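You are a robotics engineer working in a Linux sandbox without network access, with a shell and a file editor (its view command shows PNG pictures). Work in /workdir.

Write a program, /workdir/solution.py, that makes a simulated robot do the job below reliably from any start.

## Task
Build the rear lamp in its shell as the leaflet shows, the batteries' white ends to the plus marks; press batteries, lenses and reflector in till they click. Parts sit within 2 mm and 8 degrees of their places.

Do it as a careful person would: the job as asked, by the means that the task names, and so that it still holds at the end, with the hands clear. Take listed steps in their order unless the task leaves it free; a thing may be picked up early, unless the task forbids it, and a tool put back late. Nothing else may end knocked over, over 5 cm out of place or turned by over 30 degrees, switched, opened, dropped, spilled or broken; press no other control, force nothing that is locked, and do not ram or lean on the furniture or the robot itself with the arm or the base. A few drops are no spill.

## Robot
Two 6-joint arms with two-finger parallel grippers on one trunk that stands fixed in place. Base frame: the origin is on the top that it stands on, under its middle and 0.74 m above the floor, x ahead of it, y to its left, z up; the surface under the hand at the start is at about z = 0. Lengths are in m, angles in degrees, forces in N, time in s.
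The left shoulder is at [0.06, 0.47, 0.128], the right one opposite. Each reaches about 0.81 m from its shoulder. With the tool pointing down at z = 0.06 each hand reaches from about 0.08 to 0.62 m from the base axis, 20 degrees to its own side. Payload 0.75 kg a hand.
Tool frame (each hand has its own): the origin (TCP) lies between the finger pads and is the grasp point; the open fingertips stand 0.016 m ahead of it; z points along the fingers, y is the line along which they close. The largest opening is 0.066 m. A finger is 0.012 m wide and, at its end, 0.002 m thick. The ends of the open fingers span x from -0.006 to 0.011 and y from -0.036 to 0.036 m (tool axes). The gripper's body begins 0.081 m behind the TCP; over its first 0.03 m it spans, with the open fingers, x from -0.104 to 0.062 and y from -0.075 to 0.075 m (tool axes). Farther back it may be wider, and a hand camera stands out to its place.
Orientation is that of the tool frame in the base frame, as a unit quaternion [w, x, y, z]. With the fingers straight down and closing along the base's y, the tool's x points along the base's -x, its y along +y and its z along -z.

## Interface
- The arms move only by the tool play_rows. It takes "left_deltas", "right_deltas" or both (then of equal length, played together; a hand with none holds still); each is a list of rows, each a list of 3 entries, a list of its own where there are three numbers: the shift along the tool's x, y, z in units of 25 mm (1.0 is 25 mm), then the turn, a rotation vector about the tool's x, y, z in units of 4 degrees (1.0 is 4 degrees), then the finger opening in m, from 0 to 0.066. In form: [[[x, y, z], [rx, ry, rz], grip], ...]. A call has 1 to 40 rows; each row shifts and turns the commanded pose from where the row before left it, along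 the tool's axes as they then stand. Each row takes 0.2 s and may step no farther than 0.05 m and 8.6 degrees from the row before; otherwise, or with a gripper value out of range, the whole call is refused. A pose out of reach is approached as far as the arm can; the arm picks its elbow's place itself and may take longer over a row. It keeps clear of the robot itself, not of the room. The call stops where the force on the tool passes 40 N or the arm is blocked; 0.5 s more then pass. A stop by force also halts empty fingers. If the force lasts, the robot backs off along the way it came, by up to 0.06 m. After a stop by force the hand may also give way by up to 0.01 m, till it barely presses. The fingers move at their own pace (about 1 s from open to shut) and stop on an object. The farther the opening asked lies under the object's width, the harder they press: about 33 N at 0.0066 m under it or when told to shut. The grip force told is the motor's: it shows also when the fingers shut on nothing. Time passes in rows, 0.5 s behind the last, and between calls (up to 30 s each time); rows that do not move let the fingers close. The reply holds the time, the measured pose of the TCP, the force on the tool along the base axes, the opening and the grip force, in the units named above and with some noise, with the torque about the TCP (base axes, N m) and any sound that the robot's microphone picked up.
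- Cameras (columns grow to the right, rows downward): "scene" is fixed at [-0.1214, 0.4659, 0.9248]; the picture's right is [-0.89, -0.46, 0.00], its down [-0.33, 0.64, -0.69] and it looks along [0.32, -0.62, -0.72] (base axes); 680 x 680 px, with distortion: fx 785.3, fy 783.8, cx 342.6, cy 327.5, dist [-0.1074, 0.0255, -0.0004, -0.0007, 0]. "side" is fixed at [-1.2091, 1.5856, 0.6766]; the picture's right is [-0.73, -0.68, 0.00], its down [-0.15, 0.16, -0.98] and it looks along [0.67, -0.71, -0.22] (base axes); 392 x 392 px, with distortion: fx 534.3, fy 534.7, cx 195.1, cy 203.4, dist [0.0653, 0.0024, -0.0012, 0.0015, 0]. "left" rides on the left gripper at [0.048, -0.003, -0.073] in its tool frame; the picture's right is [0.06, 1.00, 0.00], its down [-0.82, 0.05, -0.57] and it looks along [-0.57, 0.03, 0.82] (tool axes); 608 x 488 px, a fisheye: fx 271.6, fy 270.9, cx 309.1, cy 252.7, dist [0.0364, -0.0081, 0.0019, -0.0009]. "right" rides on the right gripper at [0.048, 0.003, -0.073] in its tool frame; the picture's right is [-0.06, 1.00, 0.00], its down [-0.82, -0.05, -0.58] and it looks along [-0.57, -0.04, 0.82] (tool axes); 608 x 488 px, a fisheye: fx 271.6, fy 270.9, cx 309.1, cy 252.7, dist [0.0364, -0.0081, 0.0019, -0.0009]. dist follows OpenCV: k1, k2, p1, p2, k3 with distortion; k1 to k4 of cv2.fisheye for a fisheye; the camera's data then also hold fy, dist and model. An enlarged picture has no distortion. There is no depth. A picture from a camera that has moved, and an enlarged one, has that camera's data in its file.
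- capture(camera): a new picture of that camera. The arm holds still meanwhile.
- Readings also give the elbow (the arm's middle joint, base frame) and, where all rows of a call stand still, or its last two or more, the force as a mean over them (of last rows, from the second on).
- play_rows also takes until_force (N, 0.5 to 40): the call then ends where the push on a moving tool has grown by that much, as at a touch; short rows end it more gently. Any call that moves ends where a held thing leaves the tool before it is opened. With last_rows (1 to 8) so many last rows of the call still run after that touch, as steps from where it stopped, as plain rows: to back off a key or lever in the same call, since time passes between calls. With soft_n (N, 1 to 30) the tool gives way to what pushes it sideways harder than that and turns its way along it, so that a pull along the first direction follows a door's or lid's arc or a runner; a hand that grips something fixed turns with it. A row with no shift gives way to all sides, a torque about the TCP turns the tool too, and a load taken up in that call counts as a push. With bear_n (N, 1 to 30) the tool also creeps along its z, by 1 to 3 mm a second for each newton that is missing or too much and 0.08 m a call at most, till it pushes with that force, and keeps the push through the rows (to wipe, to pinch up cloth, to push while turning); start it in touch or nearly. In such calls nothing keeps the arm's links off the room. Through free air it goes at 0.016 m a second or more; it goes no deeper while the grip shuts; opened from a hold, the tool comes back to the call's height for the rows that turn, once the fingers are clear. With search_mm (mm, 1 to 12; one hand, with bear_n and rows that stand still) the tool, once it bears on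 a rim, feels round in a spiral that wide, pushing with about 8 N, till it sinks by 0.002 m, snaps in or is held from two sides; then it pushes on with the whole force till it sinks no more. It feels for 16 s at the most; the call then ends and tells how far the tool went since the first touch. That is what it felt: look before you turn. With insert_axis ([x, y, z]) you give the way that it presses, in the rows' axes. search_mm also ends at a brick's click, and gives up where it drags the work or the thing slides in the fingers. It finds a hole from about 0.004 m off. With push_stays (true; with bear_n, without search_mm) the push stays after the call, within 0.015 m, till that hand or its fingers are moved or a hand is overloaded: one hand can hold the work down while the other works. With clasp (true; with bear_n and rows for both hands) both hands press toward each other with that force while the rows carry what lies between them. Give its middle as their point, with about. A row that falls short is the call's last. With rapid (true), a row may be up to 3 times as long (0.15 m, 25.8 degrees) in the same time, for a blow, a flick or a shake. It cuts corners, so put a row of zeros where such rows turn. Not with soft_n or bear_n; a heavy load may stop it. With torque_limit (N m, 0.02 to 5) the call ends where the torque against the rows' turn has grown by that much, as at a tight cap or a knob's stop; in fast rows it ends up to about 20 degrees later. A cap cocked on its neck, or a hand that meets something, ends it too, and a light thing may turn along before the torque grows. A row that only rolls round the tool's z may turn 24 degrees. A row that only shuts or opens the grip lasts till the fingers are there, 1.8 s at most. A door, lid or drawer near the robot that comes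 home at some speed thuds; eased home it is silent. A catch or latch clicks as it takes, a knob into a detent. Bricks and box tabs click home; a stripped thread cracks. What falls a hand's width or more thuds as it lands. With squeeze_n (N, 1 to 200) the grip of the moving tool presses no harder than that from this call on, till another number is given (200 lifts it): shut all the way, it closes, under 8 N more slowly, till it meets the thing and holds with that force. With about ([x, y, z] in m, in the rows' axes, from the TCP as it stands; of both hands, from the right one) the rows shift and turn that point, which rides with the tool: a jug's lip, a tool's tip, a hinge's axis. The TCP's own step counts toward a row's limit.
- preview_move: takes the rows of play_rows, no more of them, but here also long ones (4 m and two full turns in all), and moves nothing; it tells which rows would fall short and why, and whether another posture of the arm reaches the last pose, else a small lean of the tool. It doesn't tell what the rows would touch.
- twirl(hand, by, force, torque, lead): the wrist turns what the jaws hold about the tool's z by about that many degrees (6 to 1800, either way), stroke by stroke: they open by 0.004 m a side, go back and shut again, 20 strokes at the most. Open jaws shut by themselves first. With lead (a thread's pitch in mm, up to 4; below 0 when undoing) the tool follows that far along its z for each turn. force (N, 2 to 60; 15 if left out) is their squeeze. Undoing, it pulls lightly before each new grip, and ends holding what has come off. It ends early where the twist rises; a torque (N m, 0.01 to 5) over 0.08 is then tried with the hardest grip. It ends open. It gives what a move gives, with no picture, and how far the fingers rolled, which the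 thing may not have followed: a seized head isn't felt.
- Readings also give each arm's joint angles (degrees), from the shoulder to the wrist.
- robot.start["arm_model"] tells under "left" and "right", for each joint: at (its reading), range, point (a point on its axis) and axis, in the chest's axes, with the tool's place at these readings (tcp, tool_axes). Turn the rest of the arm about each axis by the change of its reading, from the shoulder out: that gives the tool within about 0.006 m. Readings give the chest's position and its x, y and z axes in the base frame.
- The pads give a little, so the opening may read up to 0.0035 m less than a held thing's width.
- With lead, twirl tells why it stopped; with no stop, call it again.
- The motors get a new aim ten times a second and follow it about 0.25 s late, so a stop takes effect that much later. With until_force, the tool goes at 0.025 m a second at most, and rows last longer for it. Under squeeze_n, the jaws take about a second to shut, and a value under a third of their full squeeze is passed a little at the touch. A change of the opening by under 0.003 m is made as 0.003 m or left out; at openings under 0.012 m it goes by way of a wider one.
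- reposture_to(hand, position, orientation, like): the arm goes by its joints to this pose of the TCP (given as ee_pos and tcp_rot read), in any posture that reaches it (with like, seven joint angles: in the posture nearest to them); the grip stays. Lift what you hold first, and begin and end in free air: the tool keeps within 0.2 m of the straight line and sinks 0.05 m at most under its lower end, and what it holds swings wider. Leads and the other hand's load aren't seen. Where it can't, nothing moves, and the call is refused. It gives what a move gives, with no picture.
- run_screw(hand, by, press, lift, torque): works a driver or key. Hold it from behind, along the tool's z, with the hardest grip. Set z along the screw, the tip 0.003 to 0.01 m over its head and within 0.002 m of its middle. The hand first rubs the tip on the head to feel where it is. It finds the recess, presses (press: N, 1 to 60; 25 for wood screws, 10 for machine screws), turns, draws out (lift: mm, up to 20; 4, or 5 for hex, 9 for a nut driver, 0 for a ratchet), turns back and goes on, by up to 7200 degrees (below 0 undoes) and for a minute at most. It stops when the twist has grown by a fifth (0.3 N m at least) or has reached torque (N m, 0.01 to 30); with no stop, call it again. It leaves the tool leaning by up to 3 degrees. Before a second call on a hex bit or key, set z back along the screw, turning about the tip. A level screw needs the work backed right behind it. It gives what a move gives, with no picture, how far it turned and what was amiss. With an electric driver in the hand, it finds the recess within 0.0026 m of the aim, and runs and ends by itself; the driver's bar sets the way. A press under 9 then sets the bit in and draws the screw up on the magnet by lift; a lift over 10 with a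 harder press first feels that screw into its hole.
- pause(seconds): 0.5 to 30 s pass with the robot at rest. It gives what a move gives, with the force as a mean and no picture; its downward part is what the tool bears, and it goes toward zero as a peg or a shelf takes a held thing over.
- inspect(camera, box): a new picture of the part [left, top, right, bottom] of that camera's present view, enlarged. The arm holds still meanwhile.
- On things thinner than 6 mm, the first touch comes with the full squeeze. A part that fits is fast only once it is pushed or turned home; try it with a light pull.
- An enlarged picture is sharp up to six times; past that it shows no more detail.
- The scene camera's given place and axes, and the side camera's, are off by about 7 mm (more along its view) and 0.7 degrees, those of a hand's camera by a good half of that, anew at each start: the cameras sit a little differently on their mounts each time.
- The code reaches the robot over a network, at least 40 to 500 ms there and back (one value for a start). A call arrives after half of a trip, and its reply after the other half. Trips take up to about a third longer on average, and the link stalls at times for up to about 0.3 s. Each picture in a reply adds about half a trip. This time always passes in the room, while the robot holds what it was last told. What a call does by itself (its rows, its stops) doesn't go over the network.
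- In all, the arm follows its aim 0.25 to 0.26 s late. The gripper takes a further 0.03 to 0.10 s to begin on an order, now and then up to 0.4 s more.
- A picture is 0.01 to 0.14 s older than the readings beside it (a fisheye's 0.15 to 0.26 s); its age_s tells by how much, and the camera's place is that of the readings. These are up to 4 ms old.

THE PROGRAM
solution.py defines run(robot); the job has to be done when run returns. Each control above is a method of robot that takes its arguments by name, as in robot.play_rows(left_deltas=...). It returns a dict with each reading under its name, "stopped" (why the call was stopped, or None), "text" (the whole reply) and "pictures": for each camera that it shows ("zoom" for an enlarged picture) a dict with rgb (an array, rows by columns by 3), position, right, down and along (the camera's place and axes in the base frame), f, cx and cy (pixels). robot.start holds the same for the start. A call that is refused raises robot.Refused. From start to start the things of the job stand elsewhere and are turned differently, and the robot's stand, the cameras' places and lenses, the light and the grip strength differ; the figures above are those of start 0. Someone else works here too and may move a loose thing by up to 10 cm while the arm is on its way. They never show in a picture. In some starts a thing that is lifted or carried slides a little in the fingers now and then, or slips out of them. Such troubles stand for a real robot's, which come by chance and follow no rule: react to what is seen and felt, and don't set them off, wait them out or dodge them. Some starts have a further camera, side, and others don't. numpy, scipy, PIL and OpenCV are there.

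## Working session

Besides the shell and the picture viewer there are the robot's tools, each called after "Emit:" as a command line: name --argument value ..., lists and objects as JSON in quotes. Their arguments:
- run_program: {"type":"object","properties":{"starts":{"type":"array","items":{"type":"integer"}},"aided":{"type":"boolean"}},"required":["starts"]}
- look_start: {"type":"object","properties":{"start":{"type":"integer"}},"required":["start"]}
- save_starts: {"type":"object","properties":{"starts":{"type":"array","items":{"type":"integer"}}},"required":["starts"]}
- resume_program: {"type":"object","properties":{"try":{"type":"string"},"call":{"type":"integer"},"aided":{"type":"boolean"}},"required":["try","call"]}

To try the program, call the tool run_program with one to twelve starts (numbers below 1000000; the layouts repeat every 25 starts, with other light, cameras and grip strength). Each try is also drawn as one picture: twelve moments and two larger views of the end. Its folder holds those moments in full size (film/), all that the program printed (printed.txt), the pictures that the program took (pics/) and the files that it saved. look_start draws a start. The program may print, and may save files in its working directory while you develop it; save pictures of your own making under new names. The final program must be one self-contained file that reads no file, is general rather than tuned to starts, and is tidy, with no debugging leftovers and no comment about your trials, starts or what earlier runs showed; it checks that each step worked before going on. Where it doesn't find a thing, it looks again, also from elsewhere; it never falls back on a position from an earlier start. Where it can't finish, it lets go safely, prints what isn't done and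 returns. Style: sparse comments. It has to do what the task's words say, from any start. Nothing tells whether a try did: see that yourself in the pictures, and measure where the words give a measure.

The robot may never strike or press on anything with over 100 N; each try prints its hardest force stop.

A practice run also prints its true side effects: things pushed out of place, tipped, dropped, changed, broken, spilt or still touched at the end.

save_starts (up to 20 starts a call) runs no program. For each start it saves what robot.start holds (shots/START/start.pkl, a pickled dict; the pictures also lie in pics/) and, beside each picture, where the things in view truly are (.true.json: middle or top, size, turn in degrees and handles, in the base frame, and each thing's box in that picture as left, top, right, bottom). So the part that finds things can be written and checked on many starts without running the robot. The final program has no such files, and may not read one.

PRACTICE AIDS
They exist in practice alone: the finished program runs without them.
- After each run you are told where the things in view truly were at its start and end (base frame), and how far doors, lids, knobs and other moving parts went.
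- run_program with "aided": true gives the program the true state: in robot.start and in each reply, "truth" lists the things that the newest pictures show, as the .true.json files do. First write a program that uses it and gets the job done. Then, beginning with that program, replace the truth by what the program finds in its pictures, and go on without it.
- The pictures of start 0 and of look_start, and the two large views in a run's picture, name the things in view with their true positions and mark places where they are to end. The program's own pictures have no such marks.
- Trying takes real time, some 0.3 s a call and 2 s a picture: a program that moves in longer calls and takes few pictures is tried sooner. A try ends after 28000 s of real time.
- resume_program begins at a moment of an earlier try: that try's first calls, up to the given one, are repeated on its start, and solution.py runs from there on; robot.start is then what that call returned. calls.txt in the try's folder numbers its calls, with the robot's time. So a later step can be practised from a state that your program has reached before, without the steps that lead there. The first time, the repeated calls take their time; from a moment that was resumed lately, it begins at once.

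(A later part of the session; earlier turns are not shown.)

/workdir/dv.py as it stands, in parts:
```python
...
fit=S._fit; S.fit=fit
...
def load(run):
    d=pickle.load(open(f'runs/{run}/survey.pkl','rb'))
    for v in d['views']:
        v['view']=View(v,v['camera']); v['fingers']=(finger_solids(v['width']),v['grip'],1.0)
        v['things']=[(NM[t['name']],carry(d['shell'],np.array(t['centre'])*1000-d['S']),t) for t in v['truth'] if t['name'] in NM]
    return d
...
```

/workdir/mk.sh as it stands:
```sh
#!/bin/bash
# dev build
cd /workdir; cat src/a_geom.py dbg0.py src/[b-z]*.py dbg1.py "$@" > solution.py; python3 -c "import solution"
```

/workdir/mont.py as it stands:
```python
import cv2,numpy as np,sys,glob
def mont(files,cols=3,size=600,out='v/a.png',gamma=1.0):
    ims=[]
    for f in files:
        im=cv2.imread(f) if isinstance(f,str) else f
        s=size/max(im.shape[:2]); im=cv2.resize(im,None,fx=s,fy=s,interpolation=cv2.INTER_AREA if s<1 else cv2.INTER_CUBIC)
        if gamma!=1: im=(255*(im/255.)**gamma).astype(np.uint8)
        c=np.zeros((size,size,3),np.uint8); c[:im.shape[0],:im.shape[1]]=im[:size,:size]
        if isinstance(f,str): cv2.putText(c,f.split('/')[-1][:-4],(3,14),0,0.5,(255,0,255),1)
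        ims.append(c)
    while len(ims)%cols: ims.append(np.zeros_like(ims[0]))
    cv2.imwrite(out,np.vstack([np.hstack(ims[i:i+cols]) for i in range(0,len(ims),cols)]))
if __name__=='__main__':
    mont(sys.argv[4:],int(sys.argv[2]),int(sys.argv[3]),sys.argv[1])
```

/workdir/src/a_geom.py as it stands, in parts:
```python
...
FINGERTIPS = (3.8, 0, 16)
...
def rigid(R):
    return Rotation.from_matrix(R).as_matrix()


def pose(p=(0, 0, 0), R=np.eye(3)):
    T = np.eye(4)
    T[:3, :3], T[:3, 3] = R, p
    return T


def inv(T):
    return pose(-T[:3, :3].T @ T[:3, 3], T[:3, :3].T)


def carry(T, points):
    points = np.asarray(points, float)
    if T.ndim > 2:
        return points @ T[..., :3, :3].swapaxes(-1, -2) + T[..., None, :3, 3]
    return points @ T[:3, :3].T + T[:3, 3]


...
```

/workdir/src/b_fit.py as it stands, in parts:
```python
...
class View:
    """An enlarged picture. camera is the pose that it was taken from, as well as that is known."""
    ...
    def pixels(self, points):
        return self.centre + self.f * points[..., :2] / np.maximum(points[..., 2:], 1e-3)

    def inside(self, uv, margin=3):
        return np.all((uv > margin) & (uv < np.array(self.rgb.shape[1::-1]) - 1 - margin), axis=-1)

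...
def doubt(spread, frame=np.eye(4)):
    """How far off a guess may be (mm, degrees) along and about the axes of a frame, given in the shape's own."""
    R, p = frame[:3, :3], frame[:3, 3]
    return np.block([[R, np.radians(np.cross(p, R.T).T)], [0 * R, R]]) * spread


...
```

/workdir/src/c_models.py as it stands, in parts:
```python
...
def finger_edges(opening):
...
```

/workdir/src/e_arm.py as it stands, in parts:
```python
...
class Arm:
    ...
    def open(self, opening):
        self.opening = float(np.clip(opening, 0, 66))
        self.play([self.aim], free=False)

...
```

```bash
cd /workdir && awk '$1>=74 && $1<=100' runs/019_start0/log.txt | grep -v "held" | cut -c1-200 | head -130
```

```text
 75   shell 0.79 [-0.23  0.54 -0.09 -0.18  0.1  -0.02]
 76     low 15.28 [-1.06  0.14 -0.04  0.01  0.17] [-2.1 -3.   1.9]
 76     low 12.76 [-0.39 -0.56 -0.05  0.03 -0.17] [-0.2 -0.8  1.7]
 76     low 10.53 [ 0.54 -1.43  0.04  0.17 -0.16] [0.9 1.6 4.3]
 76     low 9.03 [ 0.28 -0.92  0.01  0.06 -0.15] [1.4 1.4 3.7]
 76     low 11.77 [-1.31 -0.95 -0.29  0.17  0.16] [ 0.5  0.7 -4.2]
 76     low 11.65 [ 0.73  0.75  0.3  -0.31 -0.15] [ 0.7 -0.9  3.2]
 76     low 8.94 [ 0.18 -0.26 -0.09  0.03 -0.16] [-1.  -1.1  2.5]
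 76     low 8.94 [ 0.18 -0.26 -0.09  0.03 -0.16] [-1.  -1.1  2.5]
 76     low 7.44 [ 0.14 -0.27 -0.16  0.12 -0.18] [-1.6 -0.3  4.3]
 76     low 5.55 [ 1.46 -0.66 -0.13 -0.01 -0.1 ] [0.8 1.  3.7]
 76     low 2.60 [ 0.92 -0.71  0.24 -0.3   0.05] [3.  0.9 5.1]
 76     low 1.41 [ 0.88 -0.53  0.17 -0.17  0.02] [-5.7 -6.   5. ]
 76    REPLY ['heard: snap'] None
 76     low 1.31 [ 0.87 -0.53  0.17 -0.16  0.02] [-3.6 -5.5  4.6]
 77   shell 0.68 [ 0.48  0.43 -0.15 -0.41  0.28 -0.19]
 78   fitted 0.79 [-0.09 -0.18  1.57 -0.68  0.   -0.7 ]
 78   fitted 0.80 [-0.15 -0.19  1.72 -1.07  0.   -0.85]
 79   ways [(0.18, [-0.0, -0.0, 1.0])]
 79 lamp lens [387.86 -81.39  14.94] cost 0.16 tilt 1.09
 80   over 0.65 [-0.9   0.28 -1.99 -0.06  1.76 -0.13]
 80   at [ 1.47  0.93  0.79  0.39 -0.33 -0.24] [-2.6 -3.2  1.3]
 80   at [ 0.52 -0.14  1.5  -0.13 -0.19  0.02] [ 6.   6.3 -0.5]
 80   at [ 0.17  0.07  1.27 -0.    0.    0.06] [ 0.9  0.  -3.8]
 80   at [ 0.58 -0.5   0.66 -0.05  0.01  0.02] [-1.2 -2.4 -2.8]
 80   width 22.80 32.80 [ 0.57 -0.61  0.37 -0.07  0.03  0.02]
 82   shell 0.71 [ 0.34  0.22 -0.26  0.39  1.08 -0.27]
 84   shell 0.67 [ 0.36  0.27 -0.45  0.38  0.99 -0.29]
 85     low 15.25 [-0.97 -0.83 -2.15 -0.21 -0.24] [2.2 2.  3.4]
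 85     low 12.32 [-0.53 -0.31 -0.42  0.27 -0.06] [ 5.4  4.8 -2.9]
 85     low 9.96 [-0.57 -0.26  0.   -0.02  0.09] [2.  2.9 1.7]
 85     low 9.36 [-0.14  0.28  0.09 -0.12  0.09] [-0.2 -1.   3.2]
 85     low 9.36 [-0.14  0.28  0.09 -0.12  0.09] [-0.2 -1.   3.2]
 85     low 6.52 [-0.   -0.53  0.23  0.23 -0.27] [ 0.1 -0.4  3. ]
 85     low 5.43 [-0.18 -0.7   0.27  0.14 -0.06] [2.1 1.2 3.8]
 85     low 2.17 [-0.29 -0.77 -0.17 -0.14 -0.05] [0.4 1.5 2.9]
 85     low 0.55 [-0.65 -0.24 -0.02  0.06 -0.06] [-1.1 -0.1  5.4]
 86   engaged [0.28 1.13 4.66] [-0.82 -0.44  2.18]
 87   shell 0.68 [-0.42 -0.42  0.26 -0.13 -0.71  0.11]
 88     low 13.52 [-0.83 -1.53  0.29  1.94 -0.33] [ 0.8  0.6 -5.5]
 88     low 12.45 [ 1.5   0.61  0.17  0.08 -0.24] [ 6.7  5.2 -1.7]
 88     low 11.96 [ 1.19  0.09  0.01 -0.11 -0.01] [5.2 4.6 0. ]
 88     low 9.72 [-0.25  1.12  0.42 -0.17  0.1 ] [0.6 0.9 2.7]
 88     low 7.54 [-0.2   0.94  0.12  0.07  0.08] [-5.8 -4.3  0.3]
 88     low 12.59 [ 0.01 -1.01 -0.19  0.12 -0.27] [-0.2 -0.8 -4.6]
 88     low 12.75 [ 0.57  0.86  0.24 -0.15 -0.3 ] [0.6 0.7 1.4]
 88     low 10.63 [ 0.03  1.72  0.45 -0.06  0.12] [0.9 0.7 3. ]
 88     low 9.41 [ 0.41  1.72  0.41 -0.06  0.05] [0.5 0.4 3.1]
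 88     low 6.85 [ 0.63  0.2  -0.07 -0.07 -0.03] [-1.9 -1.3  1.1]
 88     low 6.85 [ 0.63  0.2  -0.07 -0.07 -0.03] [-1.9 -1.3  1.1]
 88     low 6.32 [ 0.09  0.78  0.21 -0.03 -0.2 ] [0.8 0.3 3.4]
 88     low 5.02 [ 0.38  1.12  0.32 -0.09 -0.06] [ 0.6 -0.2  6.2]
 88     low 4.35 [ 0.41  1.1   0.23 -0.24 -0.18] [1.1 0.6 6.8]
 88     low 2.91 [ 0.41  0.81  0.25 -0.23 -0.34] [-1.2 -1.1  7.1]
 88     low 2.92 [ 0.57  0.86  0.17 -0.01 -0.17] [-5.7 -3.8  6.5]
 88     low 2.90 [ 0.78  0.96  0.17 -0.03 -0.04] [-3.6 -1.5  9.4]
 88     low 3.04 [ 0.96  1.12  0.18 -0.35  0.1 ] [ 5.8  5.1 -0.8]
 88     low 2.70 [ 0.93  1.16  0.42 -0.27 -0.02] [ 2.1  3.  10.3]
 88     low 2.93 [ 0.82  1.01  0.32 -0.23 -0.27] [-4.9 -3.5  1.6]
 88     low 2.83 [ 0.62  0.68  0.2  -0.15 -0.22] [1.1 0.6 6.1]
 88     low 2.74 [ 0.61  0.69  0.23 -0.13 -0.27] [-1.8 -1.2  8.6]
 89   engaged [0.66 1.91 7.94] [0.46 0.7  3.8 ]
 90   shell 0.70 [-0.66 -0.4   0.33 -0.24 -0.2   0.2 ]
 91     low 13.27 [-1.65 -0.14  4.8  -0.51  0.03] [-0.1  0.3 -6.5]
 91     low 13.27 [-0.05  0.54  0.85 -0.39  0.25] [-5.4 -3.8 -0.6]
 91     low 11.68 [ 0.03  0.5   0.32  0.05 -0.28] [-5.6 -5.1 -1.1]
 91     low 8.66 [-0.18 -0.22 -0.3  -0.02  0.18] [-2.3 -1.   2.3]
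 91     low 8.66 [-0.18 -0.22 -0.3  -0.02  0.18] [-2.3 -1.   2.3]
 91     low 7.62 [ 1.32  1.22  0.16 -0.33  0.04] [-0.1  0.4  2.8]
 91     low 7.07 [ 1.31  1.61  0.57 -0.13 -0.31] [0.7 1.5 6.7]
 91     low 6.51 [ 1.28  1.53  0.34 -0.35 -0.26] [2.5 2.2 8.7]
 91     low 6.53 [ 1.2   1.45  0.29 -0.41 -0.27] [1.4 1.5 7.6]
 91     low 6.62 [ 0.32  0.39  0.12 -0.07  0.7 ] [2.7 3.8 8.2]
 91     low 5.91 [-0.36 -1.1  -0.04  0.32 -0.03] [2.3 2.5 5.6]
 91     low 0.89 [-0.75 -0.32  0.14  0.16 -0.21] [3.  2.6 3.9]
 92   engaged [0.72 0.93 3.53] [ 0.26 -0.81  0.98]
 93   shell 0.70 [-0.47 -0.5   0.56 -0.05 -1.01  0.03]
 94     low 11.51 [ 1.07 -0.19 -2.06  0.47 -0.47] [-0.4 -0.2 -6.2]
 94     low 10.96 [ 2.24  1.21 -0.23 -0.21  0.08] [ 5.5  5.5 -2.3]
 94     low 8.65 [ 0.55 -0.36 -0.18 -0.25  0.14] [ 7.2  5.4 -2.9]
 94     low 8.65 [ 0.55 -0.36 -0.18 -0.25  0.14] [ 7.2  5.4 -2.9]
 94     low 7.76 [ 0.19  0.47  0.5   0.02 -0.13] [-0.6 -0.4  1.4]
 94     low 6.32 [ 0.48 -0.99  0.01 -0.23 -0.17] [0.4 0.1 3.1]
 94     low 3.69 [ 1.7   0.45  0.13 -0.33  0.21] [-0.2 -0.1  1.2]
 94     low 2.78 [ 1.62  2.05  0.39 -0.46 -0.36] [-3.8 -3.6  4.2]
 94     low 2.66 [ 1.63  2.06  0.37 -0.45 -0.23] [3.3 2.7 6.7]
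 94     low 1.83 [ 1.52  1.35  0.49 -0.24 -0.15] [4.  4.5 7.7]
 94     low 1.63 [ 0.99  0.82  0.4  -0.11 -0.41] [0.6 1.1 5.2]
 94     low 1.22 [ 0.88  0.73  0.01 -0.33 -0.15] [3.8 3.8 7. ]
 95   engaged [0.31 1.57 6.99] [0.2  0.12 3.93]
 96   shell 0.70 [-0.47 -0.69  0.51 -0.11 -0.45 -0.  ]
 97     low 14.78 [-1.36 -0.73  3.32 -0.83  0.01] [ 1.2  0.4 -6. ]
 97     low 15.23 [ 1.22 -0.4   0.84 -0.35 -0.08] [-5.1 -4.6 -1.1]
 97     low 13.91 [-0.02  0.23  0.1  -0.33 -0.04] [-4.5 -5.  -0.4]
 97     low 11.93 [ 0.48  0.15 -0.23 -0.05 -0.12] [-5.6 -4.6  0. ]
 97     low 9.90 [ 0.41  0.56 -0.15  0.17 -0.04] [-0.8  1.   2.7]
 97     low 9.06 [ 1.27  1.05  0.16 -0.08  0.11] [ 4.4  4.4 -1.4]
 97     low 12.24 [-1.1  -1.41 -0.36  0.03  0.09] [-3.2 -3.4 -1.7]
 97     low 12.72 [ 0.86  0.52  0.06 -0.37 -0.15] [-4.6 -3.3  1.6]
 97     low 11.08 [ 0.8   1.48  0.23 -0.21 -0.06] [-3.1 -1.3  2.1]
 97     low 10.67 [ 1.33  1.53  0.34 -0.32 -0.02] [1.2 1.1 3.2]
 97     low 8.37 [ 0.44  0.03  0.02  0.03 -0.08] [-0.2  1.2  3.2]
 97     low 8.37 [ 0.44  0.03  0.02  0.03 -0.08] [-0.2  1.2  3.2]
 97     low 6.87 [ 0.03 -0.28 -0.05  0.09 -0.06] [1.2 0.4 3.6]
 97     low 5.05 [-0.16  0.44  0.01  0.05  0.  ] [ 0.4 -0.3  4.1]
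 97     low 4.74 [ 0.37  0.91  0.19 -0.14  0.01] [1.3 1.2 7. ]
 97     low 3.41 [ 0.72  0.87  0.41 -0.32  0.04] [1.9 2.  8.9]
 97     low 3.76 [ 0.74  0.86  0.1  -0.01  0.03] [-4.8 -4.5  2.6]
 97     low 3.55 [ 1.07  1.1   0.19 -0.11  0.03] [ 1.  -0.7  7.5]
 97     low 4.92 [-0.18 -0.31  0.21  0.07 -0.03] [ 7.9  6.5 -2.8]
 97     low 4.67 [ 0.38 -0.42  0.14 -0.23 -0.01] [2.3 2.1 1.5]
 97     low 2.46 [ 0.45 -0.44 -0.02 -0.06 -0.01] [-5.6 -4.9  0.6]
 97     low 2.17 [ 1.08 -0.11  0.06 -0.24 -0.04] [-2.7 -2.7  3.8]
 97     low 0.40 [ 0.75  0.14 -0.1  -0.18 -0.12] [ 0.4 -1.1  2.4]
 98   engaged [0.74 0.96 4.  ] [0.85 0.63 2.48]
 99   shell 0.72 [-0.13  0.23 -0.16  0.26  0.64  0.16]
100     low 16.26 [-0.51  0.43  2.3  -1.49 -0.07] [ 0.   0.2 -5.4]
100     low 16.60 [-0.74 -0.06  0.68 -0.4  -0.04] [-5.6 -5.1 -1. ]
100     low 15.12 [ 0.12  0.27  0.38 -0.15  0.07] [-5.8 -5.  -0.6]
100     low 13.39 [ 1.02  0.21 -0.29 -0.1  -0.08] [-4.1 -4.9  1.1]
100     low 11.65 [ 0.67  1.25 -0.09  0.   -0.07] [1.2 2.1 2.8]
100     low 10.44 [ 0.5   0.98 -0.01 -0.1  -0.04] [0.5 0.7 3.2]
100     low 8.74 [ 0.36 -0.33 -0.04 -0.04 -0.06] [1.4 1.4 3.5]
100     low 8.74 [ 0.36 -0.33 -0.04 -0.04 -0.06] [1.4 1.4 3.5]
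100     low 6.98 [-0.01  0.27  0.28 -0.02  0.44] [0.8 1.8 4. ]
100     low 3.53 [-0.44 -0.3  -0.14 -0.08 -0.23] [-2.8 -2.2  1.5]
100     low 2.27 [0.07 0.16 0.09 0.03 0.26] [0.5 0.3 3.8]
100     low 0.89 [ 0.25  0.17  0.18 -0.05  0.23] [-3.3 -3.7  3.5]
```

```bash
cd /workdir && python3 -c "
from mont import mont
mont([f'runs/019_start0/o{n:03d}.jpg' for n in (85,86,89,92,95,98)],3,500)"; awk '$1>=100 && $1<=125' runs/019_start0/log.txt | grep -v "held" | cut -c1-200 | head -90
```

```text
100     low 16.26 [-0.51  0.43  2.3  -1.49 -0.07] [ 0.   0.2 -5.4]
100     low 16.60 [-0.74 -0.06  0.68 -0.4  -0.04] [-5.6 -5.1 -1. ]
100     low 15.12 [ 0.12  0.27  0.38 -0.15  0.07] [-5.8 -5.  -0.6]
100     low 13.39 [ 1.02  0.21 -0.29 -0.1  -0.08] [-4.1 -4.9  1.1]
100     low 11.65 [ 0.67  1.25 -0.09  0.   -0.07] [1.2 2.1 2.8]
100     low 10.44 [ 0.5   0.98 -0.01 -0.1  -0.04] [0.5 0.7 3.2]
100     low 8.74 [ 0.36 -0.33 -0.04 -0.04 -0.06] [1.4 1.4 3.5]
100     low 8.74 [ 0.36 -0.33 -0.04 -0.04 -0.06] [1.4 1.4 3.5]
100     low 6.98 [-0.01  0.27  0.28 -0.02  0.44] [0.8 1.8 4. ]
100     low 3.53 [-0.44 -0.3  -0.14 -0.08 -0.23] [-2.8 -2.2  1.5]
100     low 2.27 [0.07 0.16 0.09 0.03 0.26] [0.5 0.3 3.8]
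100     low 0.89 [ 0.25  0.17  0.18 -0.05  0.23] [-3.3 -3.7  3.5]
101   engaged [0.8  0.37 1.02] [ 0.42 -1.05  2.01]
101     low 0.89 [0. 0. 0. 0. 0.] [-3.3 -3.7  3.5]
101     low 0.77 [-0.01  0.   -0.02  0.   -0.22] [-1.1 -1.2  5.9]
101     low 0.57 [ 0.42  0.25  0.06 -0.11 -0.02] [ 0.6  0.8 12. ]
101     low 0.57 [ 0.7   0.15  0.08 -0.12 -0.24] [-1.7  0.5 14.3]
101     low 0.15 [ 0.83  0.69  0.21 -0.31 -0.43] [-2.  -0.9 18.9]
101    REPLY ['heard: snap'] None
101     low -0.46 [ 0.48  0.83  0.26 -0.42 -0.23] [-1.4 -1.5 18.6]
102   shell 0.56 [-0.39  0.05 -0.04 -0.37 -0.45 -0.05]
102   fitted 0.61 [-0.68 -0.08  0.62  0.32  1.42  0.03]
102   fitted 0.65 [-1.09 -0.09  0.77  0.7   2.55  0.3 ]
103   ways [(0.24, [-0.0, -0.0, 1.0])]
103   preview [ 75.75  -3.08 135.71  -8.23  53.28 -31.2 ] every row is in reach
103 reflector [ 148.79 -240.98   11.77] cost 0.78 tilt 9.52
104   over 0.58 [ 0.1  -0.03  1.37 -2.08  0.14 -0.22]
104   at [-0.96 -1.96 -2.12 -0.26  0.08 -0.22] [1.  1.1 3.4]
104   at [-0.42 -0.62 -0.37 -0.03  0.04 -0.21] [0.3 0.3 2.6]
104   width 23.20 33.50 [-0.42 -0.43 -0.03 -0.03  0.04 -0.22]
106   shell 0.68 [-0.14  0.36 -0.17 -0.34 -0.84 -0.04]
108   shell 0.62 [-0.07  0.46  0.24 -0.3   0.08  0.01]
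109     low 15.46 [-0.01  0.06 -0.25 -1.15 -0.04] [ 1.7 -0.2  3.2]
109     low 11.96 [-2.13 -0.39 -0.03  0.25  0.01] [-5.8 -3.4 -0.5]
109     low 10.44 [-0.7   0.07 -0.23  0.28 -0.34] [-4.7 -4.7  0.5]
109     low 8.91 [ 1.23  1.35  0.35 -0.33  0.1 ] [1.6 0.1 2.8]
109     low 12.17 [-0.32 -0.78 -0.06 -0.01 -0.3 ] [ 0.2  0.1 -4.4]
109     low 11.47 [-0.43  0.14  0.05  0.07  0.2 ] [-4.6 -4.1  1.6]
109     low 11.10 [ 1.06  1.67  0.42 -0.37  0.27] [0.9 1.  2.9]
109     low 8.77 [ 0.27  0.76  0.09  0.1  -0.21] [-0.2  0.5  1.6]
109     low 8.77 [ 0.27  0.76  0.09  0.1  -0.21] [-0.2  0.5  1.6]
109     low 7.76 [ 0.36  0.59  0.11 -0.06  0.31] [ 0.3 -0.5  4.9]
109     low 6.77 [ 0.49  0.31  0.2  -0.19  0.35] [1.  0.4 9.3]
109     low 6.77 [ 0.55  0.37  0.08 -0.03  0.33] [-4.6 -4.6  4.4]
109     low 6.88 [ 1.23  1.12  0.19 -0.19 -0.13] [ 0.8 -1.2 12.7]
109     low 7.14 [ 0.07  0.35 -0.13  0.05 -0.57] [ 4.8  3.3 -1. ]
109     low 6.64 [-0.47  0.84  0.28  0.08  0.18] [0.2 0.9 5.1]
109     low 4.25 [-0.06  0.08  0.02 -0.01  0.2 ] [1.1 0.2 7.6]
109     low 4.06 [-0.08 -0.03  0.02 -0.01  0.19] [ 0.  -0.4  7.9]
110   engaged [0.53 1.69 6.95] [-0.05  0.44  4.36]
111   shell 0.62 [-0.26  0.84 -0.11 -0.14 -1.44  0.07]
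112     low 15.83 [-0.34  0.21  4.38  1.83  0.45] [ 0.7 -0.7 -5.8]
112     low 14.12 [-0.17  0.41  0.7   0.03 -0.06] [-4.7 -3.7 -0.9]
112     low 12.33 [-0.43 -0.15 -0.35  0.24 -0.17] [-4.4 -5.2 -0.6]
112     low 11.78 [ 0.96  1.77  0.09 -0.06 -0.02] [-0.7  0.   3.5]
112     low 10.90 [ 0.79  1.76  0.27 -0.15 -0.02] [1.9 3.5 5.1]
112     low 10.10 [ 0.67  1.68  0.34 -0.22  0.13] [3.9 3.7 7.4]
112     low 10.09 [ 0.58  1.25  0.24 -0.18 -0.02] [4.5 4.2 5.9]
112     low 9.89 [ 0.49  0.93  0.17 -0.2  -0.05] [ 0.8  2.3 10. ]
112     low 8.81 [-0.76 -0.59 -0.19  0.27 -0.26] [0.9 0.7 4.9]
112     low 14.17 [ 0.28  0.7   0.17 -0.05  0.08] [ 3.9  2.7 -2.2]
112     low 13.76 [-0.12  1.08  0.04 -0.13  0.49] [-0.8 -1.1  2.5]
112     low 12.27 [ 0.41  1.52  0.1  -0.24  0.26] [1.4 1.1 3.3]
112     low 11.15 [ 0.19  1.1   0.   -0.12  0.18] [-1.5 -0.4  4.6]
112     low 10.56 [ 0.03  1.14  0.1  -0.24  0.12] [1.2 2.7 6.2]
112     low 9.69 [ 0.6   1.31  0.54 -0.11 -0.39] [0.6 2.3 7.6]
112     low 9.75 [ 0.5   1.34  0.14 -0.04 -0.37] [-2.5 -4.1  2.4]
112     low 9.65 [ 0.61  1.32  0.11 -0.07 -0.34] [-0.1 -0.6  8.1]
112     low 9.86 [ 0.16  0.67 -0.03 -0.04  0.18] [ 3.7  4.7 -2.9]
112     low 9.56 [ 0.25  0.57 -0.01 -0.08  0.17] [ 0.  -0.4  7. ]
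112     low 9.56 [ 0.25  0.57 -0.01 -0.08  0.17] [ 0.  -0.2  6.8]
112     low 9.47 [ 0.29  0.69  0.02 -0.14  0.19] [ 1.9  1.7 12. ]
112     low 9.43 [-1.65 -1.63  0.08  0.47  0.1 ] [7.2 5.8 0.1]
112     low 9.55 [ 0.47  0.63  0.12 -0.14 -0.01] [-2.4 -1.9  1.3]
112     low 9.56 [ 0.49  0.74  0.1  -0.13 -0.06] [-4.3 -5.1  3.5]
112     low 9.47 [ 0.62  0.86  0.13 -0.2  -0.04] [-0.9 -0.1  5.8]
112     low 8.33 [ 0.49  0.52  0.   -0.06 -0.08] [-2.  -0.9  4.2]
112     low 8.33 [ 0.49  0.52  0.   -0.06 -0.08] [-2.  -0.9  4.2]
112     low 7.48 [ 0.85  0.71  0.09 -0.16 -0.05] [0.9 0.4 6. ]
112     low 5.96 [ 0.6   0.06  0.15 -0.22 -0.13] [1.2 0.5 7.8]
112     low 4.47 [ 0.7  -0.57 -0.27  0.28 -0.21] [-4.7 -5.8  3.8]
112     low 3.69 [ 1.   -0.83 -0.12  0.19 -0.1 ] [-0.3 -2.6 11.3]
112     low 3.64 [ 0.97 -0.95 -0.01 -0.09 -0.1 ] [4.9 1.7 2.4]
112     low 3.45 [ 1.   -0.99  0.17 -0.3  -0.12] [ 1.3 -3.4  8.5]
112     low 3.41 [ 1.03 -1.05 -0.28  0.09 -0.15] [-3.4 -8.3  4. ]
112     low 3.21 [ 1.15 -1.05 -0.29  0.03 -0.12] [ 2.2 -5.   9.5]
113   engaged [0.34 1.94 8.18] [ 1.2  -0.49  4.18]
114   shell 0.62 [-0.35 -0.05 -0.41  0.01 -0.99  0.05]
115     low 13.74 [-1.55  2.72  3.85  0.13  0.48] [ 0.8 -1.3 -5.8]
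115     low 13.73 [-0.84  1.49  0.64 -0.19  0.2 ] [-4.7 -5.4 -1.2]
```

View /workdir/v/a.png

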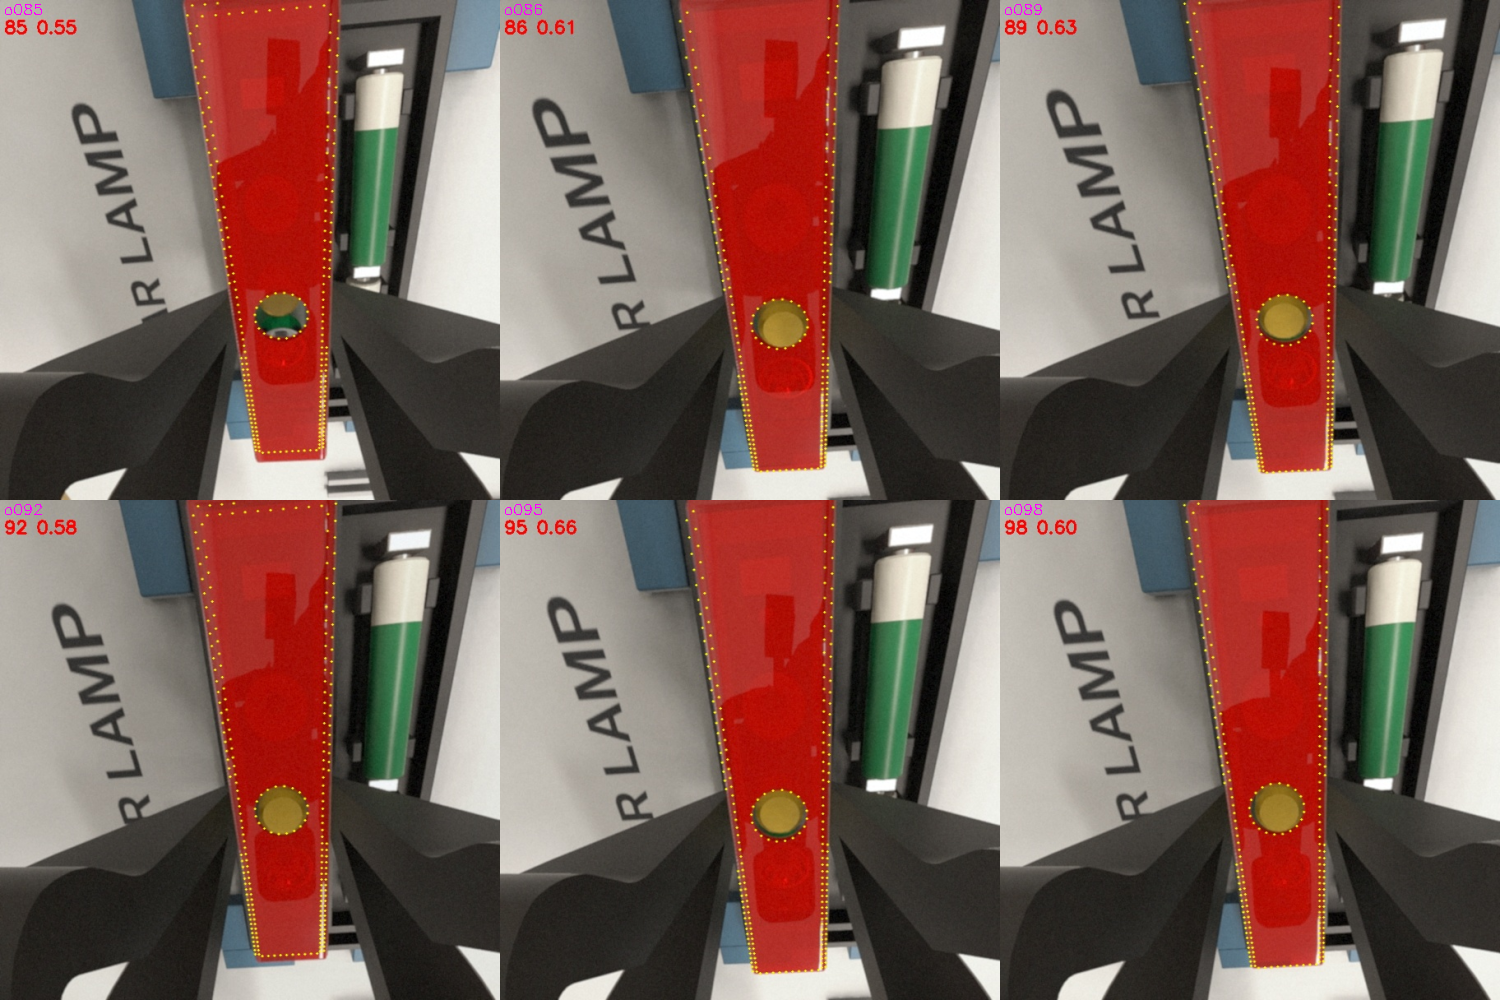

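```bash
cd /workdir && ls runs/019_start0/pics | wc -l; ls runs/019_start0/pics | sed -n '165,176p'; cat dv.py; grep -n inspect runs/019_start0/calls.txt | sed -n '83,87p' | cut -c1-200
```

```text
328
294_zoom.json
294_zoom.png
296_zoom.json
296_zoom.png
305_zoom.json
305_zoom.png
307_zoom.json
307_zoom.png
308_zoom.json
308_zoom.png
310_zoom.json
310_zoom.png
import pickle,glob,numpy as np,cv2
from solution import *
import solution as S
S.note=lambda *a:None
fit=S._fit; S.fit=fit
NM = {'circuit board': BOARD, 'lamp lens': LENS, 'reflector': REFLECTOR, 'side lens': SIDE, 'battery': BATTERY, 'mirror cup': CUP, 'lamp button': BUTTON}
def load(run):
    d=pickle.load(open(f'runs/{run}/survey.pkl','rb'))
    for v in d['views']:
        v['view']=View(v,v['camera']); v['fingers']=(finger_solids(v['width']),v['grip'],1.0)
        v['things']=[(NM[t['name']],carry(d['shell'],np.array(t['centre'])*1000-d['S']),t) for t in v['truth'] if t['name'] in NM]
    return d
RUNS=[f'018_start{s}' for s in (0,3,5,8,9,12,13,14)]
from mont import mont
def overlay(view,items,covers=(),label='',box=None,gamma=0.75):
    im=(255*(view.rgb[...,::-1]/255.)**gamma).astype(np.uint8); k=800/len(im); im=cv2.resize(im,None,fx=k,fy=k,interpolation=cv2.INTER_CUBIC); U=[]
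    for j,(sh,T) in enumerate(items):
        uv=visible_edges(sh,inv(view.camera)@T,view,[(c,inv(view.camera)@w,g) for c,w,g in covers])[0]; U.append((uv+0.5)*k-0.5)
        for p in uv: cv2.circle(im,tuple(np.rint(((p+0.5)*k-0.5)*16).astype(int)),13,[(0,255,255),(255,0,255)][j%2],-1,cv2.LINE_AA,4)
    if box:
        U=np.concatenate(U); c=(U.min(0)+U.max(0))/2; h=np.ptp(U,axis=0).max()*box/2
        im=cv2.getRectSubPix(im,(int(2*h),int(2*h)),tuple(map(float,c))); im=cv2.resize(im,(500,500),interpolation=cv2.INTER_CUBIC)
    cv2.putText(im,label,(5,22),0,0.6,(255,0,255),2); return im
269:269 442.3 s inspect
271:271 444.8 s inspect
272:272 445.1 s inspect
280:280 456.9 s inspect
283:283 461.3 s inspect
```

```bash
cd /workdir && cat runs/019_start0/pics/272_zoom.json | tr -d ' \n' | cut -c1-500; echo; sed -n '272p;280p' runs/019_start0/calls.txt | cut -c1-300; grep -n inspect runs/019_start0/calls.txt | sed -n '106,111p' | cut -c1-100; python3 - <<'E'
import cv2,numpy as np
a=cv2.imread('/workdir/runs/019_start0/pics/272_zoom.png'); print(a.shape)
L=np.log(a.astype(np.float32)+25); red=np.clip((L[...,2]-L[...,1])*140,0,255).astype(np.uint8)
cv2.imwrite('/workdir/v/a.png',np.hstack([a,cv2.cvtColor(red,cv2.COLOR_GRAY2BGR)]))
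E
```

```text
272 445.1 s inspect
280 456.9 s inspect
404:404 648.7 s inspect
405:405 648.9 s inspect
408:408 652.7 s inspect
409:409 653.0 s inspect
426:426 679.1 s inspect
429:429 683.1 s inspectcat: runs/019_start0/pics/272_zoom.json: No such file or directory
[ WARN:0@0.008] global loadsave.cpp:275 findDecoder imread_('/workdir/runs/019_start0/pics/272_zoom.png'): can't open/read file: check file path/integrity
Traceback (most recent call last):
  File "<stdin>", line 2, in <module>
AttributeError: 'NoneType' object has no attribute 'shape'
```

View /workdir/v/a.png

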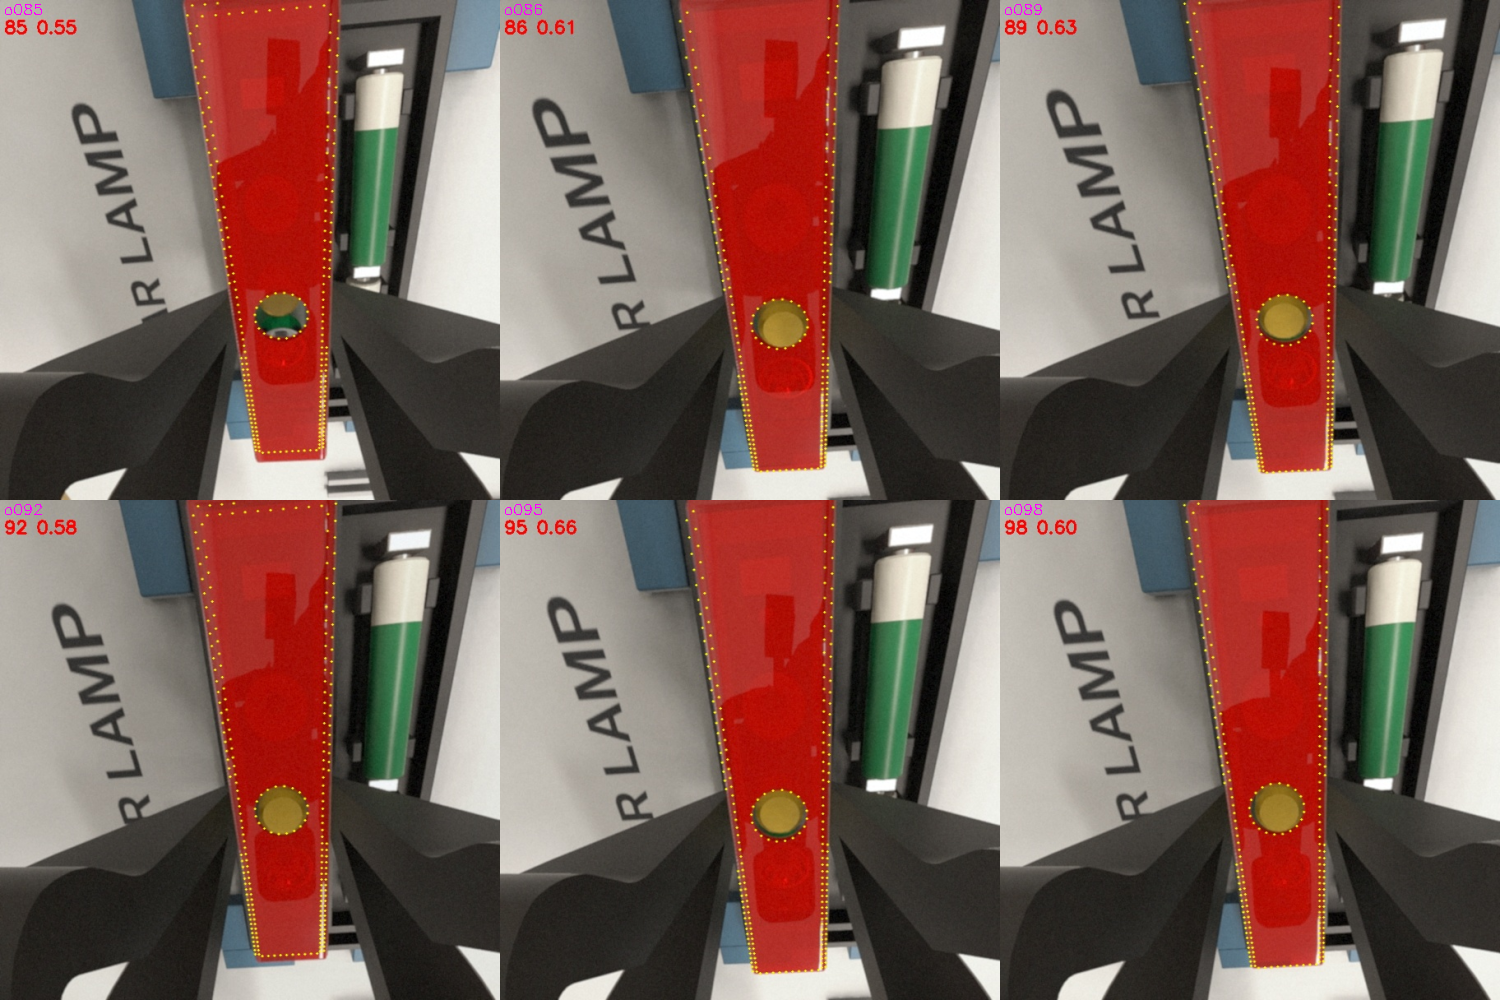

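```bash
cd /workdir && python3 - <<'E'
import cv2,numpy as np,glob,json
F=sorted(glob.glob('runs/019_start0/pics/*_zoom.json'))
print(len(F))
for k,f in enumerate(F):
    j=json.load(open(f))
    if 85<k<125:
        ff=j['f']; print(k,f[-13:-10],round(ff),'tan x',round(-j['cx']/ff,2),round((608-j['cx'])/ff,2),'y',round(-j['cy']/ff,2),round((608-j['cy'])/ff,2),cv2.imread(f[:-4]+'png').shape)
E
```

```text
160
86 323 449 tan x -0.56 0.8 y -1.1 0.26 (608, 608, 3)
87 324 424 tan x -0.79 0.65 y -1.05 0.38 (608, 608, 3)
88 347 429 tan x -0.79 0.63 y -1.05 0.37 (608, 608, 3)
89 350 442 tan x -0.54 0.83 y -1.11 0.27 (608, 608, 3)
90 351 418 tan x -0.81 0.64 y -1.05 0.41 (608, 608, 3)
91 363 419 tan x -0.8 0.65 y -1.05 0.4 (608, 608, 3)
92 366 471 tan x -0.51 0.78 y -1.05 0.24 (608, 608, 3)
93 367 421 tan x -0.8 0.64 y -1.05 0.39 (608, 608, 3)
94 379 426 tan x -0.78 0.65 y -1.05 0.38 (608, 608, 3)
95 382 482 tan x -0.5 0.76 y -1.05 0.21 (608, 608, 3)
96 383 412 tan x -0.81 0.66 y -1.05 0.42 (608, 608, 3)
97 407 417 tan x -0.79 0.67 y -1.05 0.41 (608, 608, 3)
98 410 468 tan x -0.52 0.78 y -1.06 0.24 (608, 608, 3)
99 411 408 tan x -0.82 0.67 y -1.05 0.44 (608, 608, 3)
100 423 409 tan x -0.81 0.68 y -1.05 0.44 (608, 608, 3)
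101 434 355 tan x -0.87 0.84 y -1.49 0.22 (608, 608, 3)
102 437 405 tan x -0.69 0.81 y -1.27 0.23 (608, 608, 3)
103 440 533 tan x -0.61 0.53 y -0.91 0.23 (608, 608, 3)
104 448 408 tan x -0.8 0.69 y -1.05 0.44 (608, 608, 3)
105 450 463 tan x -0.53 0.78 y -1.05 0.26 (608, 608, 3)
106 451 411 tan x -0.78 0.69 y -1.05 0.43 (608, 608, 3)
107 454 457 tan x -0.55 0.78 y -1.05 0.28 (608, 608, 3)
108 455 411 tan x -0.78 0.69 y -1.05 0.43 (608, 608, 3)
109 473 411 tan x -0.78 0.69 y -1.05 0.43 (608, 608, 3)
110 476 456 tan x -0.52 0.81 y -1.05 0.28 (608, 608, 3)
111 477 418 tan x -0.78 0.68 y -1.05 0.4 (608, 608, 3)
112 514 420 tan x -0.77 0.68 y -1.05 0.4 (608, 608, 3)
113 517 464 tan x -0.51 0.8 y -1.05 0.26 (608, 608, 3)
114 518 429 tan x -0.77 0.65 y -1.05 0.37 (608, 608, 3)
115 527 429 tan x -0.77 0.65 y -1.05 0.36 (608, 608, 3)
116 533 424 tan x -0.73 0.7 y -1.24 0.2 (608, 608, 3)
117 551 421 tan x -0.73 0.72 y -1.24 0.2 (608, 608, 3)
118 553 819 tan x -0.38 0.36 y -0.96 -0.22 (608, 608, 3)
119 555 892 tan x -0.33 0.35 y -0.74 -0.06 (608, 608, 3)
120 565 980 tan x -0.29 0.33 y -0.5 0.12 (608, 608, 3)
121 567 589 tan x -0.5 0.53 y -0.92 0.11 (608, 608, 3)
122 568 980 tan x -0.29 0.33 y -0.5 0.12 (608, 608, 3)
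123 571 543 tan x -0.53 0.59 y -1.02 0.1 (608, 608, 3)
124 572 974 tan x -0.29 0.33 y -0.5 0.13 (608, 608, 3)
```

```bash
cd /workdir && python3 - <<'E'
import cv2,numpy as np
rows=[]
for n in ('324','455'):
    a=cv2.imread(f'/workdir/runs/019_start0/pics/{n}_zoom.png')
    L=np.log(a.astype(np.float32)+25); red=np.clip((L[...,2]-L[...,1])*140,0,255).astype(np.uint8)
    rows+= [a[:,150:470],cv2.cvtColor(red,cv2.COLOR_GRAY2BGR)[:,150:470]]
cv2.imwrite('/workdir/v/a.png',cv2.resize(np.hstack(rows),None,fx=1.3,fy=1.3,interpolation=cv2.INTER_CUBIC))
E
```

```text
(no output)
```

View /workdir/v/a.png

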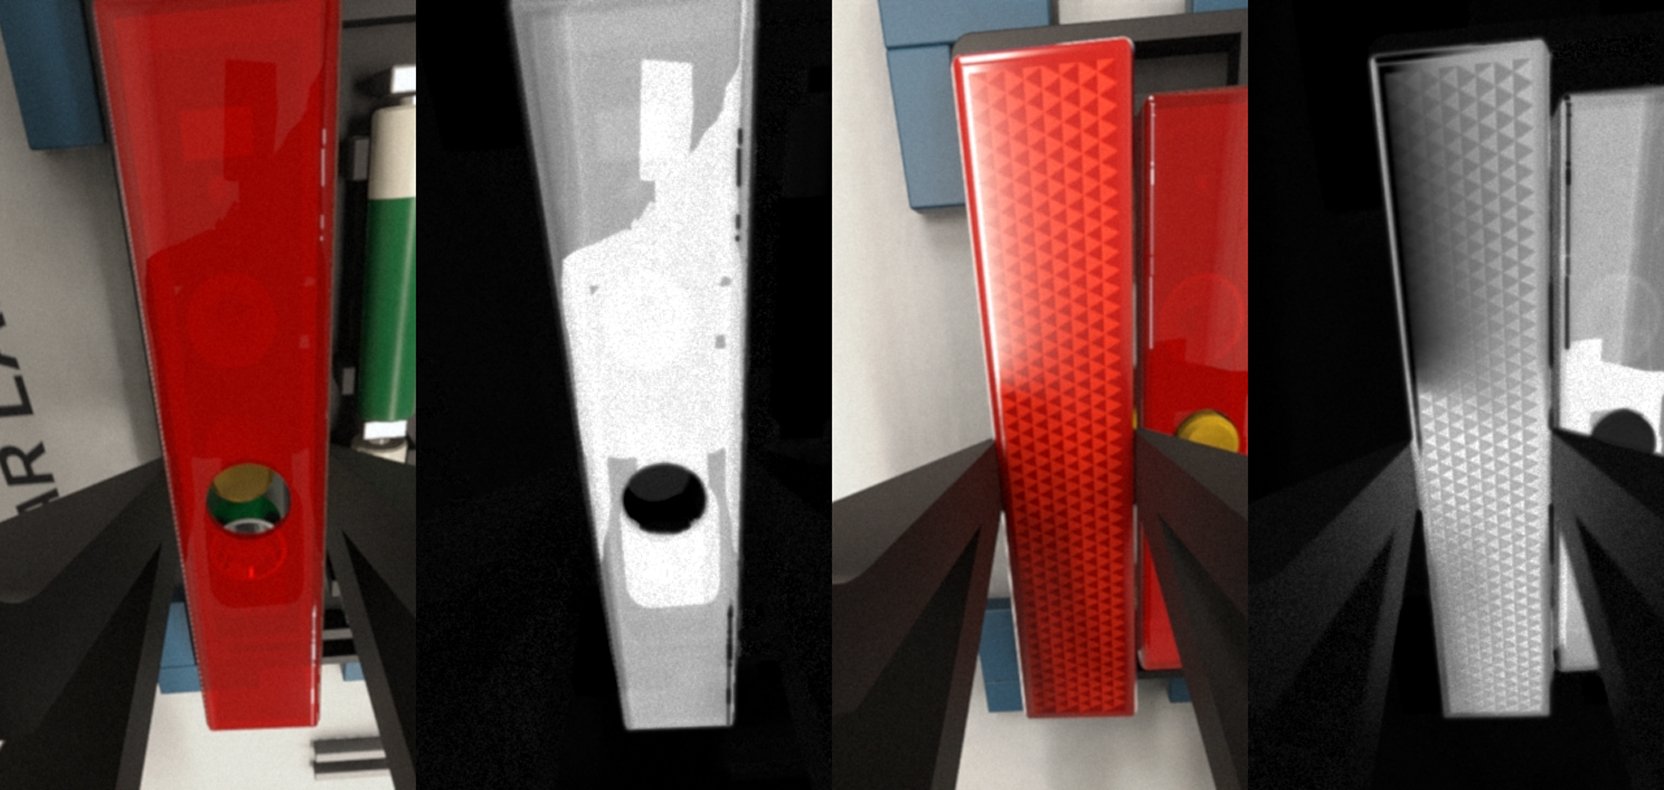

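```bash
cd /workdir && ./mk.sh && cat > u26.py <<'E'
from dv import *
import json
def pic(f):
    j=json.load(open(f)); j['rgb']=cv2.imread(f[:-4]+'png')[...,::-1].copy(); return j
def held_views(run):
    F=sorted(glob.glob(f'runs/{run}/pics/*_zoom.json'),key=lambda f:int(f.split('/')[-1].split('_')[0]))
    mount=pose((48,3,-73),rigid(np.array([[-0.06,1,0],[-0.82,-0.05,-0.58],[-0.57,-0.04,0.82]]).T))
    G0=inv(mount)@pose(FINGERTIPS)
    best=max((fit(finger_edges(66),View(pic(f),np.eye(4)),G0,doubt((4,4,4,.5,.5,.5)),tries=4000) for f in F[7:12]),key=lambda r:r[1])
    G=best[0]; out=[]
    for f in F[60:]:
        p=pic(f)
        if not (-1.33<-p['cy']/p['f']<-0.9 and abs((304-p['cx'])/p['f']+0.06)<0.09): continue
        v=View(p,inv(G))
        uv=v.pixels(carry(G,[(x,y,-8) for x in (-20,15,25) for y in (-7,7)])).astype(int)
        if not v.inside(uv).all(): continue
        c=v.rgb[uv[:,1],uv[:,0]].astype(float)
        if np.median(c[:,0]/(c[:,1]+10))<1.5: continue
        uv=v.pixels(carry(G,[(0,y,-15) for y in (-16,16)])).astype(int)
        if v.rgb[uv[:,1],uv[:,0]].max()>110: continue
        out.append((f,p))
    return G,out
if __name__=='__main__':
    D={}
    for s in (0,1,3,5):
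        G,out=held_views(f'019_start{s}'); D[s]=G,out; print(s,[f[-13:-10] for f,p in out])
    pickle.dump(D,open('held.pkl','wb'))
E
python3 u26.py
```

```text
0 ['305', '308', '311', '320', '324', '347', '351', '363', '367', '379', '383', '407', '411', '423', '440', '448', '451', '455', '473', '477', '514', '518', '527', '567', '571']
1 ['296', '299', '304', '312', '331', '339', '342', '347', '354', '438']
3 ['375', '378', '382', '395', '404', '428', '431', '435', '451', '455', '474', '490', '534']
5 ['415', '446', '454', '457', '461', '483', '501', '574', '680']
```

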